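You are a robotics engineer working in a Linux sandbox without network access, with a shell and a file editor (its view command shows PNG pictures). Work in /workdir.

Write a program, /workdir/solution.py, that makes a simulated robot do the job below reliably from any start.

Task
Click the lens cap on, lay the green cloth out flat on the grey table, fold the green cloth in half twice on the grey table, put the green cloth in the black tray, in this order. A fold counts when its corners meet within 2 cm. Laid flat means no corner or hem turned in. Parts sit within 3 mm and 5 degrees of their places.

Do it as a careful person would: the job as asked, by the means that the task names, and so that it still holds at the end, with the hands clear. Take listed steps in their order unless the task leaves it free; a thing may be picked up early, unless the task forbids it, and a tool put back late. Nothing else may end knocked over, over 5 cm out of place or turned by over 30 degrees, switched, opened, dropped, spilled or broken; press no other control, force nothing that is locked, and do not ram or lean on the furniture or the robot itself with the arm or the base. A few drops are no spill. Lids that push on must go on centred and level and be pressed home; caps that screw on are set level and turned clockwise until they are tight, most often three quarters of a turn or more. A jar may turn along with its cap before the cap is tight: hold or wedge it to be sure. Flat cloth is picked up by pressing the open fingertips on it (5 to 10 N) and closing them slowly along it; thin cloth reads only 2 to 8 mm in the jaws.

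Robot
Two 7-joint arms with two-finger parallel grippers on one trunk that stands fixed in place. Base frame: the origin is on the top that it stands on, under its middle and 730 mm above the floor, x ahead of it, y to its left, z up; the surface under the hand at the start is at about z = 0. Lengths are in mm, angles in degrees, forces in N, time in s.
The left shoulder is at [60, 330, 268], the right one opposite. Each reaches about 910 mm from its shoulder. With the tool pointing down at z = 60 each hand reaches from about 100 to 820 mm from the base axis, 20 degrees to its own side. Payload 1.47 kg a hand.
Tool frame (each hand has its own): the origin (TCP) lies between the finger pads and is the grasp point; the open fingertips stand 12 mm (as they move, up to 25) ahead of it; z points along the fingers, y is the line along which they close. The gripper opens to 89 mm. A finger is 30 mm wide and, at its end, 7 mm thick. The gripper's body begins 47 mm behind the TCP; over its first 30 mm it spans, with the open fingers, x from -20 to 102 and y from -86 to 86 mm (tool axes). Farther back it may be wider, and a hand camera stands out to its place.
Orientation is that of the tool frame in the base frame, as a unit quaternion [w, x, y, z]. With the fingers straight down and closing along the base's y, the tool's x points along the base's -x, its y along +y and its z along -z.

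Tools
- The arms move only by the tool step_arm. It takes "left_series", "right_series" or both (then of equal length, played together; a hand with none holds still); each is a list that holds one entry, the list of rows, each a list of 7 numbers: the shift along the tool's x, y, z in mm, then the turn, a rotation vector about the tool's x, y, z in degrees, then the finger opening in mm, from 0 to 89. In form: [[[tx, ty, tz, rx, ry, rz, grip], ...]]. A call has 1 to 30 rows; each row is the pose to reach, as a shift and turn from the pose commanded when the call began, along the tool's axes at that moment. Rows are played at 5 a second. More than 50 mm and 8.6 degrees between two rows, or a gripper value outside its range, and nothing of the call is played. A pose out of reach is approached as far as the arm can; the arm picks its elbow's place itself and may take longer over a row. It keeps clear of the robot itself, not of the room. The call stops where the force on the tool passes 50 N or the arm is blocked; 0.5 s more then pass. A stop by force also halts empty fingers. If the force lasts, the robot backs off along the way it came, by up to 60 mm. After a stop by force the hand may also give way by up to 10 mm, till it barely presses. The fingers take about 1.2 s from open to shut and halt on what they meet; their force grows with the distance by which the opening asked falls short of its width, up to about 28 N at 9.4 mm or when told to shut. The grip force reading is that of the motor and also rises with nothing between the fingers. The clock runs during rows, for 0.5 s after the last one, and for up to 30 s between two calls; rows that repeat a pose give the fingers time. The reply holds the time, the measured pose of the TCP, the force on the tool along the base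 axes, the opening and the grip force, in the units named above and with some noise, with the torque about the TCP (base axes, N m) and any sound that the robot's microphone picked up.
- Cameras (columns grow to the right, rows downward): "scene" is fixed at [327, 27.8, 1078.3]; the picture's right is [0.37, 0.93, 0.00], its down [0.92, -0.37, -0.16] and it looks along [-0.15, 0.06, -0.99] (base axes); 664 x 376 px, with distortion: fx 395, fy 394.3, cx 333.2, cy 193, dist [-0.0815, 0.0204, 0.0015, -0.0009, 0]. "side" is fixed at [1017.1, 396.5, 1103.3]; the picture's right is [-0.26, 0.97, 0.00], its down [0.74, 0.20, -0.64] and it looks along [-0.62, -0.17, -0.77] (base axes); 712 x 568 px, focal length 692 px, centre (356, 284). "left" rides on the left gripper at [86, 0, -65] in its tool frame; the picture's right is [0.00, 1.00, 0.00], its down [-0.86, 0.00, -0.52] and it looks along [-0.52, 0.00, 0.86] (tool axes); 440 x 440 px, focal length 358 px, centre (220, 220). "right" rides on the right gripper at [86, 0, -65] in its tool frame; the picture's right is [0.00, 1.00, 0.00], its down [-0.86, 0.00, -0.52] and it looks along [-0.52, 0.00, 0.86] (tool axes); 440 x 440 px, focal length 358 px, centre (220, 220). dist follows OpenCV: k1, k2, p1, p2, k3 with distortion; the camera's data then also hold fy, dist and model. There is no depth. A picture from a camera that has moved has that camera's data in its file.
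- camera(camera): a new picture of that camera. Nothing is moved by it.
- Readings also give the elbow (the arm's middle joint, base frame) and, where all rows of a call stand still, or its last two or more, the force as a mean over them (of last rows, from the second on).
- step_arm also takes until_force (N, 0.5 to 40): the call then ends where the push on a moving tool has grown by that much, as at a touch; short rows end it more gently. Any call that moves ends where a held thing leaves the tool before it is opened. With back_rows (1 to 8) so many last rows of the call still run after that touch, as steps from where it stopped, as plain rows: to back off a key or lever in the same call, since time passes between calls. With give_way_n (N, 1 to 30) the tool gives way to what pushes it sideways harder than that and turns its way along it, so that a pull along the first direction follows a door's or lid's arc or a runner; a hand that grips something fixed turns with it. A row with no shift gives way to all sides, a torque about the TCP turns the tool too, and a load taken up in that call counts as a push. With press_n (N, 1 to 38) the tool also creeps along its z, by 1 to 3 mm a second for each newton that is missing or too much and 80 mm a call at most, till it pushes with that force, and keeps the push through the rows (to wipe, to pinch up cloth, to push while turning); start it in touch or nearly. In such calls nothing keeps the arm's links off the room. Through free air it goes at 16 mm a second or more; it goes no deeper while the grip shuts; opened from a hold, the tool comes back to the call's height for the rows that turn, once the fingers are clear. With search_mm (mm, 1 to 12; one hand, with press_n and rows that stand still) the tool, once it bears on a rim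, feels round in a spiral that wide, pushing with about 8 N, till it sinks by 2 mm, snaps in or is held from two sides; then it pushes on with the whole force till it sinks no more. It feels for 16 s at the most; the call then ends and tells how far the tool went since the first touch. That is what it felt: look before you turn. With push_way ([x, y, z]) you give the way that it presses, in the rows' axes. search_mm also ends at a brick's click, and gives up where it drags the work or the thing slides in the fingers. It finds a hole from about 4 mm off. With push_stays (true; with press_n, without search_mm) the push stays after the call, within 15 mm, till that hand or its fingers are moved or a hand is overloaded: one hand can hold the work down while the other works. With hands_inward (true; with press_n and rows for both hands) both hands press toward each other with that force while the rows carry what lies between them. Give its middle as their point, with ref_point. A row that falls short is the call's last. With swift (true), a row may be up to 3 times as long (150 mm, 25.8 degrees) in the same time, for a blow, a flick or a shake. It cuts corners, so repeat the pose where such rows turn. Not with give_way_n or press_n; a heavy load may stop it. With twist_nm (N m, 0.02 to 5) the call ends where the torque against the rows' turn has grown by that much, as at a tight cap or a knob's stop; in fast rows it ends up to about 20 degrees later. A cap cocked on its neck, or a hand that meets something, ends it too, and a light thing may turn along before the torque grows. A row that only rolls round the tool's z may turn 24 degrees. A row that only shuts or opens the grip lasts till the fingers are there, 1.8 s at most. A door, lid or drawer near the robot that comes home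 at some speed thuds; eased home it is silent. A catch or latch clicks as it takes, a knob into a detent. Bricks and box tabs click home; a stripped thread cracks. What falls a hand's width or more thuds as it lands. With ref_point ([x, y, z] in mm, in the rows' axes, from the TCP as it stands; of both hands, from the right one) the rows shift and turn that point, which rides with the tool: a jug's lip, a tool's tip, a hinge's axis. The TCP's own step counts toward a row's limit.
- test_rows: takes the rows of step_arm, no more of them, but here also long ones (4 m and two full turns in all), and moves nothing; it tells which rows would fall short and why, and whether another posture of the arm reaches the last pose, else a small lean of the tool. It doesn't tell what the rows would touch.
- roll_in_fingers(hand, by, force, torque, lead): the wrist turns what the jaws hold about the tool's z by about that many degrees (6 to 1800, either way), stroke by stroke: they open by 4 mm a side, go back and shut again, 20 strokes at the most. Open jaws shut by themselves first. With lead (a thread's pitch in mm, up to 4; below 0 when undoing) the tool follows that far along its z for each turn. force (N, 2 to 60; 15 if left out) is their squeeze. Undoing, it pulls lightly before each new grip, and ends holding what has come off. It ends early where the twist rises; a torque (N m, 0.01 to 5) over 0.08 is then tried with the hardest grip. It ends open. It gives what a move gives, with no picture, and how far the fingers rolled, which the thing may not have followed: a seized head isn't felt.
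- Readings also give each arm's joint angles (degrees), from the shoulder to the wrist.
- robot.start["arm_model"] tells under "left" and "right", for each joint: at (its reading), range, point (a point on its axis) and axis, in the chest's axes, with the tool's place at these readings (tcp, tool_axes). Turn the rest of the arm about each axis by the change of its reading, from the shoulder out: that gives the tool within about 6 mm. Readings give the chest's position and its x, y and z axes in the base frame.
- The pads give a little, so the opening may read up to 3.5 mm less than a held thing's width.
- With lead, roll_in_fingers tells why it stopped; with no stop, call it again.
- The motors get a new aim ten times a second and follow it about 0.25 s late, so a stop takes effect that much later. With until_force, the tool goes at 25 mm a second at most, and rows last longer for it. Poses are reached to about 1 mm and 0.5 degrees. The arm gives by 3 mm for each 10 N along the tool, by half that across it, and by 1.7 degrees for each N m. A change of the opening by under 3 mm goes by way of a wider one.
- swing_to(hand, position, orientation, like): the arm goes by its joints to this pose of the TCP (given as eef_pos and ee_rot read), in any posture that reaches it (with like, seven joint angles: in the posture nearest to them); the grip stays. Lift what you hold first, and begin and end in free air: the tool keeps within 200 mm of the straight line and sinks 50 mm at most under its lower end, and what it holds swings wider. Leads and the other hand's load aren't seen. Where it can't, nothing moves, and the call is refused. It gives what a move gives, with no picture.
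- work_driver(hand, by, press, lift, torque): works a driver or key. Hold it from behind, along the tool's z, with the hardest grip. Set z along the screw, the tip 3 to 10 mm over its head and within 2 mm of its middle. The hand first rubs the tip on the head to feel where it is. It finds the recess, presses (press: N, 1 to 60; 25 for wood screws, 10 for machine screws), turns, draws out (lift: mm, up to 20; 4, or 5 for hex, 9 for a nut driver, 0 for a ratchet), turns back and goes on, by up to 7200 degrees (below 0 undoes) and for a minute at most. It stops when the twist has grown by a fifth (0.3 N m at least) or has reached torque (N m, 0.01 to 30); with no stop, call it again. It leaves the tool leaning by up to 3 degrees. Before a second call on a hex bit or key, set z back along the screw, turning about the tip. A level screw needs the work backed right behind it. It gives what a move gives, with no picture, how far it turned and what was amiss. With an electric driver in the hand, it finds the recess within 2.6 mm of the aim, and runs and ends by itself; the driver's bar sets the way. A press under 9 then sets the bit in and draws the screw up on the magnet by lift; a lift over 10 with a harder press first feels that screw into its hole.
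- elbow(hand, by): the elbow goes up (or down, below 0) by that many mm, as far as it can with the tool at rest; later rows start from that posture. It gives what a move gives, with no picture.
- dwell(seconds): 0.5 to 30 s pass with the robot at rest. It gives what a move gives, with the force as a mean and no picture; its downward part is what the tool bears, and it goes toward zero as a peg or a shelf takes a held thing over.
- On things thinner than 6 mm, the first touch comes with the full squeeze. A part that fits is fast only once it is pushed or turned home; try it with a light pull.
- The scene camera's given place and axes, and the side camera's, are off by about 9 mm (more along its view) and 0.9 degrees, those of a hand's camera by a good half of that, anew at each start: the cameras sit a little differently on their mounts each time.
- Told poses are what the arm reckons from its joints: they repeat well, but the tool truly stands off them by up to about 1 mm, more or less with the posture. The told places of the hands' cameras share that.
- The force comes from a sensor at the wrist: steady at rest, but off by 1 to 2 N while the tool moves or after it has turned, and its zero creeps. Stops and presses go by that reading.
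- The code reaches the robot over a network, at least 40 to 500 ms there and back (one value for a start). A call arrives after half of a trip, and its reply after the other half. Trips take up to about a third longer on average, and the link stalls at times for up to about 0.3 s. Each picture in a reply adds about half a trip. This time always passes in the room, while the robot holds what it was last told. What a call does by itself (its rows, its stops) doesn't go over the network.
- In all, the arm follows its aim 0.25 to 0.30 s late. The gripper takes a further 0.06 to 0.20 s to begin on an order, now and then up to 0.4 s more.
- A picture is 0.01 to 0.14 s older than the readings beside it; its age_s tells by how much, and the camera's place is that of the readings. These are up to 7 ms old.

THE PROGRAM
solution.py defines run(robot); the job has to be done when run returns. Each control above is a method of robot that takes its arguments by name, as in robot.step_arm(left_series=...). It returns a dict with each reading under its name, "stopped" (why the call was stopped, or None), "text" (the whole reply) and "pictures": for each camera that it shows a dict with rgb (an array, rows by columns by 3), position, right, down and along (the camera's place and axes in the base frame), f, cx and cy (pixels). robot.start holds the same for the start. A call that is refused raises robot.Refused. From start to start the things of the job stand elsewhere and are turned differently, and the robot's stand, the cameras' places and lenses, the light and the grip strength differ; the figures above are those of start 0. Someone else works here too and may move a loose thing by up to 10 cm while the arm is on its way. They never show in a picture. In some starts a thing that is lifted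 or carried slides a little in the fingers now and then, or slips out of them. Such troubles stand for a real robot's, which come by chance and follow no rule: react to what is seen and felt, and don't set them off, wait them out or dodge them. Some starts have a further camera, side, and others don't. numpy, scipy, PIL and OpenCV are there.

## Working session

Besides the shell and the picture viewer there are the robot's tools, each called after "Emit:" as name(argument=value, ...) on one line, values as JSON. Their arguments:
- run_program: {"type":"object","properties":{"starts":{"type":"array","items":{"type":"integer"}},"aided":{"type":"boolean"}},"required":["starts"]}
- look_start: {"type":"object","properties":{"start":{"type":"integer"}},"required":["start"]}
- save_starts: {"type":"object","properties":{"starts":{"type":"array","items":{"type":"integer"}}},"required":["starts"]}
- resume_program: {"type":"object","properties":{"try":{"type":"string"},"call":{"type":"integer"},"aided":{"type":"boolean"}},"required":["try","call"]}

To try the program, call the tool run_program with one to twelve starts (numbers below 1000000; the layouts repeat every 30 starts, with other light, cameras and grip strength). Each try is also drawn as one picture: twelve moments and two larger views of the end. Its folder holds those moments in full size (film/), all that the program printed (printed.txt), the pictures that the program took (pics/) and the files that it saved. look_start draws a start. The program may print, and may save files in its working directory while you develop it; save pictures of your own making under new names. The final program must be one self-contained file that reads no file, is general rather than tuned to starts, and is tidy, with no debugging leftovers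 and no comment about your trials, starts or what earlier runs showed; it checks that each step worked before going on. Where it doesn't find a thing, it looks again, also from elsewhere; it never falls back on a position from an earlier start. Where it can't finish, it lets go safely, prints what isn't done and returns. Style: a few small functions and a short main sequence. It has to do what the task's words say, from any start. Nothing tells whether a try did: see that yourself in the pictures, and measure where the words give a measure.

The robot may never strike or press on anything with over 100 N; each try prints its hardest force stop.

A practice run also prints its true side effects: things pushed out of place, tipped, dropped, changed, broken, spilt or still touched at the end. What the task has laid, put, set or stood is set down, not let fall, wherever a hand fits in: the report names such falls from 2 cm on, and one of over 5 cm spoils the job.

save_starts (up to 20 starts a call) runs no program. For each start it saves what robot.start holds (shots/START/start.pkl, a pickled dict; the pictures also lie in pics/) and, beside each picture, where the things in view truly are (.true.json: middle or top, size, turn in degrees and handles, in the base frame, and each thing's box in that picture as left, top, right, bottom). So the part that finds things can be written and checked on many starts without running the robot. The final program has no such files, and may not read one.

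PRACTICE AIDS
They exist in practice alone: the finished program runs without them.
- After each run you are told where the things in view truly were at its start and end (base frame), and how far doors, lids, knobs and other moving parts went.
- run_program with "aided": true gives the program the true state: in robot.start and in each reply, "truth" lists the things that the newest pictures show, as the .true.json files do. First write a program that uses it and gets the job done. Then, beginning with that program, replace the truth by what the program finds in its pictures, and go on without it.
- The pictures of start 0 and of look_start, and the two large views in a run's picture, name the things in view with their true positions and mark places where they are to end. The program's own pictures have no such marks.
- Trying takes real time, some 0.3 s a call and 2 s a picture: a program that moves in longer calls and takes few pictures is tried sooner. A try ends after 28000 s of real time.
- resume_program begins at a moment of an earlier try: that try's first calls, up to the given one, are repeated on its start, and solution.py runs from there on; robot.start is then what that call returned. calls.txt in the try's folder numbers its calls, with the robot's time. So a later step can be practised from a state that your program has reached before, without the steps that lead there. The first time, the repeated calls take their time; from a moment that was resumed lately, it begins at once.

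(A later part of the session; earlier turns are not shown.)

```bash
cd /workdir && cat src/d_cap.py; cat lg.py md.py pk.py lf.sh ed.py; tail -3 solution.py
```

```text
# ---------------------------------------------------------------- the lens cap

def go_round(rig, pose):
    """Take the left hand to a pose in an arc round its shoulder."""
    shoulder = rig.shoulder[LEFT]
    ends = [(length(place[:2] - shoulder), rig.facing(place), place[2], t)
            for t, place in enumerate((rig.place(LEFT), pose.place))]
    turn = Slerp([0, 1], Rotation.concatenate([rig.turn(LEFT), pose.turn]))
    require(rig.go(LEFT, *(Pose(at(shoulder + radius * unit(angle), height), turn(t), pose.grip)
                           for radius, angle, height, t in np.linspace(*ends, 7)[1:])), "the left hand is held up")


def close_look(rig, target):
    go_round(rig, viewpoint(target, 200, rig.facing(target), -52))
    return rig.look()


def on_cap(foot, heading, lean):
    """The pose that has a cap, standing at `foot`, between the fingertips."""
    turn = aim(heading, lean)
    return Pose(foot + at(-8 * unit(heading), 9) - turn.apply([0, 0, 21.5]), turn)


def raised(pose, by):
    return pose._replace(place=pose.place + (0, 0, by))


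def locate_lens(rig, room):
    def find(view):
        foot = find_lens(view, room)
        return None if foot is None else find_ring(close_look(rig, at(foot, RING_HEIGHT)), foot, 25)

    return first_found(lookouts(rig), find, "the lens")


def locate_cap(rig):
    def find(view):
        foot = find_cap(view, at(view.place, 0), 700)
        return None if foot is None else find_cap(close_look(rig, at(foot, 16)), foot, 25)

    return first_found(lookouts(rig), find, "the cap")


def cap_grasp(rig, room, cap, lean):
    """The grasp of the cap that leaves the hand the most room."""
    def room_for_hand(heading):
        fingers_and_camera = cap[:2] + [(0, -46), (0, 46), (110, 0)] @ axes(heading)
        return min(room.off_lens(cap[:2] + 45 * unit(heading), (140, 140), heading),
                   np.clip(room.off_tray(fingers_and_camera).min() - 10, -10, 20)) - abs(heading - rig.facing(cap)) / 4

    for heading in sorted(rig.facing(cap) + np.arange(-75, 76, 15), key=room_for_hand, reverse=True):
        grasp = on_cap(cap, heading, lean)._replace(grip=74)
        if rig.can_go(LEFT, grasp):
            return grasp
    raise Setback("the cap is out of reach")


def grip_cap(rig, room, cap, grasp):
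    """Close the fingers on the cap; gives its place in the camera's frame, seen while it still lies level."""
    require(find_cap(rig.look(), cap, 12) is not None, "the cap has been moved")
    rig.go(LEFT, raised(grasp, 22), step=25)
    require(rig.go(LEFT, grasp, until_force=4), "the fingers met something")
    rig.go(LEFT, Pose(grip=40))
    view = rig.look()
    cap = find_cap(view, at(cap, room.lens[2] - RING_HEIGHT), 16, arc=55)
    require(cap is not None and abs(rig.gap(LEFT) - 54.5) < 2.5, "the cap is not in the fingers")
    return view.axes @ (cap - view.place)


def centre_cap(rig, room, held):
    """Bring the held cap just over the lens."""
    for tolerance in (0.7, 0.7, 1.0, 1.0, 1.5, 2.0):
        view = rig.look()
        cap, ring = view.place + held @ view.axes, find_ring(view, room.lens, 20)
        require(ring is not None, "the lens is not where it was")
        ring += (ring - view.place) * (room.lens[2] - ring[2]) / (ring[2] - view.place[2])
        offset = ring + (0, 0, SEAT - RING_HEIGHT + 11) - cap
        seen = find_cap(view, cap, 20, arc=55)  # DEV
        LOG('centre', offset.round(1), None if seen is None else (seen - cap).round(1), SPY.T.get('lens cap', {}).get('tilt'))
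        if length(offset[:2]) < tolerance and offset[2] > -3:
            return require(find_cap(view, cap, 2.8, arc=55) is not None, "the cap has shifted in the fingers")
        rig.go(LEFT, Pose(rig.place(LEFT) + offset * (1 - 0.3 / max(length(offset[:2]), 1))), least=2)
    raise Setback("the cap won't line up with the lens")


def press_down(rig, *forces):
    """Press straight down with one force after another, until something clicks."""
    for force in forces:
        rig.go(LEFT, Pose(), least=5, push_way=rig.turn(LEFT).inv().apply([0, 0, -1]).tolist(), press_n=force)
        if "heard: snap" in rig.state["text"]:
            return


def release_cap(rig, clear):
    rig.go(LEFT, Pose(), Pose(grip=74), least=2)
    rig.rise(clear, [LEFT])


def put_cap_back(rig, grasp):
    above = raised(grasp, HOVER)._replace(grip=None)
    if rig.holds(LEFT) and rig.place(LEFT)[2] > HOVER:
        rig.rise(above.place[2], [LEFT])
        go_round(rig, above)
        rig.go(LEFT, Pose(grasp.place - (0, 0, 3)), until_force=5)
    release_cap(rig, above.place[2])


def is_capped(rig, room):
    view = close_look(rig, at(room.lens, RING_HEIGHT))
    ring = find_ring(view, room.lens, 20)
    LOG('capped', ring is not None and find_cap(view, ring + (0, 0, SEAT - RING_HEIGHT), 40, arc=55), ring, SPY.T.get('lens cap'), SPY.T.get('camera lens'))
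    return ring is not None and find_cap(view, ring + (0, 0, SEAT - RING_HEIGHT), 3.5, arc=55) is not None


def cap_lens(rig, room):
    """Set the cap on the lens, let it go and click it home with the fingertips."""
    room.lens, cap = locate_lens(rig, room), locate_cap(rig)
    nearest = length(np.array([cap[:2], room.lens[:2]]) - rig.shoulder[LEFT]).min()
    lean = np.interp(nearest, (100, 170), (-35, -25))       # the wrist needs the room
    grasp, over_lens = cap_grasp(rig, room, cap, lean), on_cap(at(room.lens, HOVER), rig.facing(room.lens), lean)
    clear = over_lens.place[2]
    go_round(rig, raised(grasp, HOVER))
    try:
        held = grip_cap(rig, room, cap, grasp)
        rig.rise(clear, [LEFT])
        go_round(rig, over_lens)
        centre_cap(rig, room, held)
        press_down(rig, 6, 10)
        seated = Pose(rig.place(LEFT), rig.turn(LEFT), 74)
        release_cap(rig, clear + 8)
        rig.go(LEFT, Pose(grip=SHUT))
        press_down(rig, 6, 22, 36)
        rig.rise(clear + 25, [LEFT])
        if not is_capped(rig, room):
            go_round(rig, raised(seated, 25))
            rig.go(LEFT, seated, until_force=4)
            rig.go(LEFT, Pose(grip=40))
            raise Setback("the cap didn't click")
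    except Setback:
        put_cap_back(rig, grasp)
        raise


import sys,glob,re
run=sys.argv[1]
st=sys.argv[2].split(',') if len(sys.argv)>2 else sorted((d.split('start')[1] for d in glob.glob(f'runs/{run}_*')),key=int)
for s in st:
    print('==',s); g={}
    for l in open(f'runs/{run}_start{s}/log.txt'):
        m=re.search(r'\] (left|right) .* gap (\S+) (\S+)',l)
        if m: g[m[1][0]]=m[2]+'/'+m[3]
        if l.startswith('CLOTH'): print(' ',l[6:].strip().replace(', ',',').replace(' {}',''),*[k+v for k,v in sorted(g.items()) if float(v.split('/')[0])<20])
        elif ('>>' in l and 'taken' not in l) or 'STOP' in l or 'REFUSED' in l or l.startswith('#'): print(' ',l.strip()[:170])
import sys,glob,os
from mont import *
# md.py run scale starts [cols] : debug top views, one row per start
run=sys.argv[1]; sc=float(sys.argv[2])
st=sys.argv[3].split(',') if sys.argv[3]!='all' else sorted((d.split('start')[1] for d in glob.glob(f'runs/{run}_*')),key=int)
rows=[sorted(glob.glob(f'runs/{run}_start{s}/d*.jpg')) for s in st]
cols=int(sys.argv[4]) if len(sys.argv)>4 else max(map(len,rows))
ims=[];lab=[]
for s,fs in zip(st,rows):
    n=-(-len(fs)//cols)*cols
    for i in range(n):
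        if i<len(fs):
            im=cv2.imread(fs[i]); im=cv2.resize(im,(456,312),interpolation=cv2.INTER_AREA); ims.append(im); lab.append(s)
        else: ims.append(np.zeros((312,456,3),np.uint8)); lab.append('')
mont(ims,cols,'v/a.png',sc,lab)
# pk.py RUN starts lo hi [cols] [half]: crops of the peek pictures round the cloth
from tl import *
import json
run=sys.argv[1]; ims=[];lab=[]
half=int(sys.argv[6]) if len(sys.argv)>6 else 90
for s in sys.argv[2].split(','):
    t=open(f'runs/{run}_start{s}/log.txt').read()
    ms=re.findall(r'PEEK (\d+) (\S+)',t)[int(sys.argv[3]):int(sys.argv[4]) or None]
    for n,tag in ms:
        f=glob.glob(f'runs/{run}_start{s}/p{int(n):03d}_*.pkl')[0]
        p,T,S=load(f); v=View(p,F,np.zeros(6)); c=v.project(F.apply(T['green cloth']['centre']))
        k=220/half*692/p['f']
        M=np.array([[k,0,220-k*c[0]],[0,k,220-k*c[1]]]); ims.append(cv2.warpAffine(p['rgb'][...,::-1].copy(),M,(440,440),flags=cv2.INTER_CUBIC)); lab.append(f'{s} {n} {tag}')
mont(ims,int(sys.argv[5]) if len(sys.argv)>5 else 4,'v/a.png',float(sys.argv[7]) if len(sys.argv)>7 else 0.9,lab)
sed -E 's/\[[0-9]+s t=/[t=/; s/ T \[[^]]*\]//; s/, /,/g' runs/$1_start$2/log.txt | cut -c1-${3:-170}
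import re
def sub(f,a,b,n=1):
    s=open(f).read(); assert s.count(a)>=1,(f,a); assert n!=1 or s.count(a)==1,('many',a); open(f,'w').write(s.replace(a,b))
def fn(f,name,new):
    """replace a top-level def/class (or method, if name starts with spaces)"""
    s=open(f).read(); ind=len(name)-len(name.lstrip()); p=' '*ind
    m=re.search(rf'^{p}(def|class) {name.strip()}\b.*?(?=^ {{0,{ind}}}\S|\Z)',s,re.S|re.M); assert m,name
    old=m.group(0); tail=old[len(old.rstrip('\n')):]
    open(f,'w').write(s[:m.start()]+(new.strip('\n')+tail if new else '')+s[m.end():])

ROUNDS=9; TRIES=1; PEEKS=True; CLOTH_TOO=True; TMAX=480
ROUNDS=14
```

Emit:
run_program(starts=[4,5,6,2,3,25,1,16,19,7,15,24], aided=true)

```text
start 4: the program ran to its end; ended at 276 s after 156 calls; force stops 1, the hardest at 50 N; side effects: cloth tray was pushed out of place; picture: runs/017_start4/film.png
truly, at the start (base frame, mm): camera lens middle [246.0, 433.0, 30.0], turned 69.0 degrees; lens cap middle [188.0, 297.0, 8.0], turned 32.0 degrees; green cloth middle [453.0, 235.0, 29.0], its own corners [[377.0, 220.0, 5.0], [459.0, 240.0, 5.0], [584.0, 263.0, 1.0], [407.0, 258.0, 23.0]], 19% lying open; grey table top [-7.0, 35.0, 0.0], turned 45.0 degrees; cloth tray top [370.0, 137.0, 4.0], turned 52.0 degrees; black tray middle [370.0, 137.0, 15.0], turned 52.0 degrees
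truly, at the end (base frame, mm): camera lens middle [246.0, 433.0, 30.0], turned 69.0 degrees; lens cap middle [246.0, 433.0, 60.0], turned 60.0 degrees; green cloth middle [266.0, -58.0, 17.0], its own corners [[211.0, 31.0, 5.0], [261.0, 26.0, 1.0], [245.0, 38.0, 1.0], [209.0, 36.0, 5.0]], 22% lying open; grey table top [-7.0, 35.0, 0.0], turned 45.0 degrees; cloth tray top [142.0, -147.0, 4.0], turned 30.0 degrees; black tray middle [142.0, -147.0, 15.0], turned 30.0 degrees

start 5: the program ran to its end; ended at 513 s after 230 calls; force stops 0; side effects: cloth tray was pushed out of place; picture: runs/017_start5/film.png
truly, at the start (base frame, mm): camera lens middle [199.0, 173.0, 30.0], turned 38.0 degrees; lens cap middle [167.0, 408.0, 8.0], turned -7.0 degrees; green cloth middle [444.0, 237.0, 26.0], its own corners [[377.0, 218.0, 5.0], [452.0, 251.0, 5.0], [596.0, 280.0, 37.0], [368.0, 246.0, 5.0]], 26% lying open; grey table top [-7.0, 35.0, 0.0], turned 45.0 degrees; cloth tray top [436.0, 221.0, 4.0], turned 51.0 degrees; black tray middle [436.0, 221.0, 15.0], turned 51.0 degrees
truly, at the end (base frame, mm): camera lens middle [187.0, 162.0, 30.0], turned 38.0 degrees; lens cap middle [188.0, 161.0, 61.0], turned -92.0 degrees; green cloth middle [409.0, 247.0, 16.0], its own corners [[443.0, 183.0, 12.0], [355.0, 124.0, 5.0], [508.0, 161.0, 4.0], [480.0, 389.0, 21.0]], 32% lying open; grey table top [-7.0, 35.0, 0.0], turned 45.0 degrees; cloth tray top [249.0, -76.0, 4.0], turned 44.0 degrees; black tray middle [249.0, -76.0, 15.0], turned 44.0 degrees

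start 6: the program ran to its end; ended at 360 s after 191 calls; force stops 1, the hardest at 52 N; side effects: cloth tray was pushed out of place; picture: runs/017_start6/film.png
truly, at the start (base frame, mm): camera lens middle [110.0, 231.0, 30.0], turned -78.0 degrees; lens cap middle [231.0, 375.0, 8.0], turned 38.0 degrees; green cloth middle [444.0, 234.0, 26.0], its own corners [[376.0, 218.0, 5.0], [449.0, 249.0, 5.0], [574.0, 266.0, 1.0], [382.0, 270.0, 5.0]], 21% lying open; grey table top [-7.0, 35.0, 0.0], turned 45.0 degrees; cloth tray top [415.0, 177.0, 4.0], turned 42.0 degrees; black tray middle [415.0, 177.0, 15.0], turned 42.0 degrees
truly, at the end (base frame, mm): camera lens middle [110.0, 231.0, 30.0], turned -78.0 degrees; lens cap middle [110.0, 231.0, 60.0], turned -38.0 degrees; green cloth middle [280.0, -67.0, 8.0], its own corners [[297.0, 7.0, 3.0], [238.0, 26.0, 4.0], [261.0, 50.0, 1.0], [281.0, 32.0, 5.0]], 26% lying open; grey table top [-7.0, 35.0, 0.0], turned 45.0 degrees; cloth tray top [140.0, -222.0, 4.0], turned 50.0 degrees; black tray middle [140.0, -222.0, 15.0], turned 50.0 degrees

start 2: the program ran to its end; ended at 494 s after 239 calls; force stops 0; side effects: cloth tray was pushed out of place; picture: runs/017_start2/film.png
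truly, at the start (base frame, mm): camera lens middle [137.0, 234.0, 30.0], turned 94.0 degrees; lens cap middle [374.0, 422.0, 8.0], turned -143.0 degrees; green cloth middle [446.0, 238.0, 25.0], its own corners [[374.0, 218.0, 5.0], [443.0, 260.0, 5.0], [595.0, 261.0, 5.0], [385.0, 235.0, 5.0]], 25% lying open; cloth tray top [472.0, 227.0, 4.0], turned 45.0 degrees; black tray middle [472.0, 227.0, 15.0], turned 45.0 degrees
truly, at the end (base frame, mm): camera lens middle [137.0, 233.0, 30.0], turned 94.0 degrees; lens cap middle [137.0, 233.0, 60.0], turned 149.0 degrees; green cloth middle [428.0, 207.0, 2.0], its own corners [[211.0, 204.0, 1.0], [424.0, 5.0, 7.0], [648.0, 209.0, 1.0], [436.0, 423.0, 1.0]], 96% lying open; grey table top [-7.0, 35.0, 0.0], turned 45.0 degrees; cloth tray top [247.0, -80.0, 4.0], turned 45.0 degrees; black tray middle [247.0, -80.0, 15.0], turned 45.0 degrees

start 3: the program ran to its end; ended at 441 s after 243 calls; force stops 0; side effects: none; picture: runs/017_start3/film.png
truly, at the start (base frame, mm): camera lens middle [186.0, 83.0, 30.0], turned -47.0 degrees; lens cap middle [314.0, 503.0, 8.0], turned -145.0 degrees; green cloth middle [449.0, 235.0, 25.0], its own corners [[372.0, 208.0, 5.0], [446.0, 255.0, 5.0], [590.0, 257.0, 29.0], [398.0, 262.0, 5.0]], 22% lying open; grey table top [-7.0, 35.0, 0.0], turned 45.0 degrees; cloth tray top [438.0, 199.0, 4.0], turned 44.0 degrees; black tray middle [438.0, 199.0, 15.0], turned 44.0 degrees
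truly, at the end (base frame, mm): camera lens middle [186.0, 83.0, 30.0], turned -47.0 degrees; lens cap middle [186.0, 83.0, 60.0], turned 117.0 degrees; green cloth middle [453.0, 194.0, 9.0], its own corners [[398.0, 281.0, 5.0], [433.0, 322.0, 10.0], [519.0, 301.0, 5.0], [545.0, 250.0, 5.0]], 35% lying open; grey table top [-7.0, 35.0, 0.0], turned 45.0 degrees; cloth tray top [436.0, 200.0, 4.0], turned 45.0 degrees

start 25: the program ran to its end; ended at 493 s after 227 calls; force stops 0; side effects: cloth tray was pushed out of place; picture: runs/017_start25/film.png
truly, at the start (base frame, mm): camera lens middle [147.0, 192.0, 30.0], turned -52.0 degrees; lens cap middle [243.0, 460.0, 8.0], turned 150.0 degrees; green cloth middle [447.0, 243.0, 23.0], its own corners [[376.0, 218.0, 5.0], [460.0, 253.0, 5.0], [592.0, 284.0, 32.0], [372.0, 281.0, 5.0]], 26% lying open; grey table top [-7.0, 35.0, 0.0], turned 45.0 degrees; cloth tray top [410.0, 279.0, 4.0], turned 49.0 degrees; black tray middle [410.0, 279.0, 15.0], turned 49.0 degrees
truly, at the end (base frame, mm): camera lens middle [148.0, 191.0, 30.0], turned -52.0 degrees; lens cap middle [148.0, 191.0, 60.0], turned 59.0 degrees; green cloth middle [455.0, 200.0, 3.0], its own corners [[674.0, 202.0, 2.0], [452.0, 8.0, 11.0], [235.0, 200.0, 1.0], [457.0, 416.0, 3.0]], 94% lying open; grey table top [-7.0, 35.0, 0.0], turned 45.0 degrees; cloth tray top [243.0, -107.0, 4.0], turned 50.0 degrees; black tray middle [243.0, -107.0, 15.0], turned 50.0 degrees

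start 1: the program ran to its end; ended at 276 s after 146 calls; force stops 0; side effects: none; picture: runs/017_start1/film.png
truly, at the start (base frame, mm): camera lens middle [204.0, 321.0, 30.0], turned 68.0 degrees; lens cap middle [204.0, 513.0, 8.0], turned -152.0 degrees; green cloth middle [443.0, 241.0, 24.0], its own corners [[376.0, 219.0, 5.0], [454.0, 250.0, 5.0], [584.0, 273.0, 1.0], [360.0, 304.0, 5.0]], 27% lying open; grey table top [-7.0, 35.0, 0.0], turned 45.0 degrees; cloth tray top [409.0, 209.0, 4.0], turned 40.0 degrees; black tray middle [409.0, 209.0, 15.0], turned 40.0 degrees
truly, at the end (base frame, mm): camera lens middle [206.0, 321.0, 30.0], turned 67.0 degrees; lens cap middle [206.0, 321.0, 60.0], turned 151.0 degrees; green cloth middle [414.0, 247.0, 10.0], its own corners [[353.0, 319.0, 25.0], [468.0, 347.0, 12.0], [463.0, 355.0, 38.0], [329.0, 317.0, 35.0]], 32% lying open; grey table top [-7.0, 35.0, 0.0], turned 45.0 degrees; cloth tray top [406.0, 211.0, 4.0], turned 41.0 degrees

start 16: the program ran to its end; ended at 488 s after 221 calls; force stops 0; side effects: cloth tray was pushed out of place; picture: runs/017_start16/film.png
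truly, at the start (base frame, mm): camera lens middle [134.0, 242.0, 30.0], turned 44.0 degrees; lens cap middle [268.0, 334.0, 8.0], turned -137.0 degrees; green cloth middle [451.0, 240.0, 28.0], its own corners [[375.0, 196.0, 5.0], [453.0, 254.0, 1.0], [594.0, 292.0, 1.0], [394.0, 300.0, 14.0]], 22% lying open; grey table top [-7.0, 35.0, 0.0], turned 45.0 degrees; cloth tray top [365.0, 126.0, 4.0], turned 46.0 degrees; black tray middle [365.0, 126.0, 15.0], turned 46.0 degrees
truly, at the end (base frame, mm): camera lens middle [134.0, 242.0, 30.0], turned 44.0 degrees; lens cap middle [134.0, 242.0, 60.0], turned 172.0 degrees; green cloth middle [397.0, 217.0, 22.0], its own corners [[474.0, 392.0, 5.0], [330.0, 194.0, 21.0], [440.0, 128.0, 7.0], [346.0, 198.0, 11.0]], 30% lying open; grey table top [-7.0, 35.0, 0.0], turned 45.0 degrees; cloth tray top [333.0, 84.0, 4.0], turned 47.0 degrees

start 19: the program ran to its end; ended at 365 s after 190 calls; force stops 0; side effects: none; picture: runs/017_start19/film.png
truly, at the start (base frame, mm): camera lens middle [192.0, 286.0, 30.0], turned 10.0 degrees; lens cap middle [244.0, 454.0, 8.0], turned -122.0 degrees; green cloth middle [448.0, 241.0, 27.0], its own corners [[371.0, 213.0, 5.0], [446.0, 260.0, 5.0], [594.0, 288.0, 1.0], [381.0, 272.0, 5.0]], 25% lying open; grey table top [-7.0, 35.0, 0.0], turned 45.0 degrees; cloth tray top [401.0, 160.0, 4.0], turned 55.0 degrees; black tray middle [401.0, 160.0, 15.0], turned 55.0 degrees
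truly, at the end (base frame, mm): camera lens middle [192.0, 286.0, 30.0], turned 10.0 degrees; lens cap middle [192.0, 286.0, 60.0], turned -175.0 degrees; green cloth middle [384.0, 143.0, 11.0], its own corners [[379.0, 247.0, 5.0], [371.0, 236.0, 5.0], [355.0, 248.0, 9.0], [374.0, 251.0, 6.0]], 25% lying open; grey table top [-7.0, 35.0, 0.0], turned 45.0 degrees; cloth tray top [395.0, 160.0, 4.0], turned 55.0 degrees

start 7: the program ran to its end; ended at 285 s after 157 calls; force stops 0; side effects: cloth tray was pushed out of place; picture: runs/017_start7/film.png
truly, at the start (base frame, mm): camera lens middle [171.0, 305.0, 30.0], turned -41.0 degrees; lens cap middle [273.0, 527.0, 8.0], turned 51.0 degrees; green cloth middle [458.0, 231.0, 25.0], its own corners [[367.0, 200.0, 5.0], [463.0, 249.0, 5.0], [588.0, 288.0, 1.0], [487.0, 166.0, 5.0]], 24% lying open; grey table top [-7.0, 35.0, 0.0], turned 45.0 degrees; cloth tray top [386.0, 167.0, 4.0], turned 42.0 degrees
truly, at the end (base frame, mm): camera lens middle [172.0, 305.0, 30.0], turned -41.0 degrees; lens cap middle [172.0, 306.0, 61.0], turned -3.0 degrees; green cloth middle [292.0, -41.0, 12.0], its own corners [[287.0, 62.0, 1.0], [257.0, -1.0, 1.0], [278.0, 62.0, 3.0], [312.0, 65.0, 1.0]], 22% lying open; grey table top [-7.0, 35.0, 0.0], turned 45.0 degrees; cloth tray top [162.0, -184.0, 4.0], turned 46.0 degrees; black tray middle [162.0, -184.0, 15.0], turned 46.0 degrees

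start 15: the program ran to its end; ended at 492 s after 233 calls; force stops 0; side effects: cloth tray was pushed out of place; picture: runs/017_start15/film.png
truly, at the start (base frame, mm): camera lens middle [49.0, 194.0, 30.0], turned -86.0 degrees; lens cap middle [240.0, 444.0, 8.0], turned 15.0 degrees; green cloth middle [452.0, 233.0, 29.0], its own corners [[370.0, 206.0, 5.0], [444.0, 262.0, 5.0], [595.0, 292.0, 1.0], [387.0, 235.0, 58.0]], 20% lying open; grey table top [-7.0, 35.0, 0.0], turned 45.0 degrees; cloth tray top [343.0, 182.0, 4.0], turned 51.0 degrees; black tray middle [343.0, 182.0, 15.0], turned 51.0 degrees
truly, at the end (base frame, mm): camera lens middle [49.0, 193.0, 30.0], turned -86.0 degrees; lens cap middle [49.0, 193.0, 60.0], turned -118.0 degrees; green cloth middle [435.0, 205.0, 3.0], its own corners [[655.0, 200.0, 1.0], [439.0, 402.0, 1.0], [242.0, 185.0, 1.0], [420.0, 7.0, 16.0]], 92% lying open; grey table top [-7.0, 35.0, 0.0], turned 45.0 degrees; cloth tray top [256.0, -79.0, 4.0], turned 46.0 degrees; black tray middle [256.0, -79.0, 15.0], turned 46.0 degrees

start 24: the program ran to its end; ended at 367 s after 195 calls; force stops 1, the hardest at 54 N; side effects: cloth tray was pushed out of place; picture: runs/017_start24/film.png
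truly, at the start (base frame, mm): camera lens middle [191.0, 210.0, 30.0], turned -158.0 degrees; lens cap middle [259.0, 287.0, 8.0], turned -47.0 degrees; green cloth middle [445.0, 235.0, 26.0], its own corners [[373.0, 209.0, 5.0], [441.0, 260.0, 5.0], [582.0, 275.0, 1.0], [383.0, 246.0, 8.0]], 20% lying open; grey table top [-7.0, 35.0, 0.0], turned 45.0 degrees; cloth tray top [438.0, 167.0, 4.0], turned 44.0 degrees; black tray middle [438.0, 167.0, 15.0], turned 44.0 degrees
truly, at the end (base frame, mm): camera lens middle [192.0, 209.0, 30.0], turned -158.0 degrees; lens cap middle [192.0, 209.0, 60.0], turned -107.0 degrees; green cloth middle [267.0, -67.0, 19.0], its own corners [[240.0, 14.0, 6.0], [273.0, -5.0, 1.0], [208.0, 32.0, 16.0], [240.0, 18.0, 12.0]], 23% lying open; grey table top [-7.0, 35.0, 0.0], turned 45.0 degrees; cloth tray top [144.0, -155.0, 4.0], turned 32.0 degrees; black tray middle [144.0, -155.0, 15.0], turned 32.0 degrees
```

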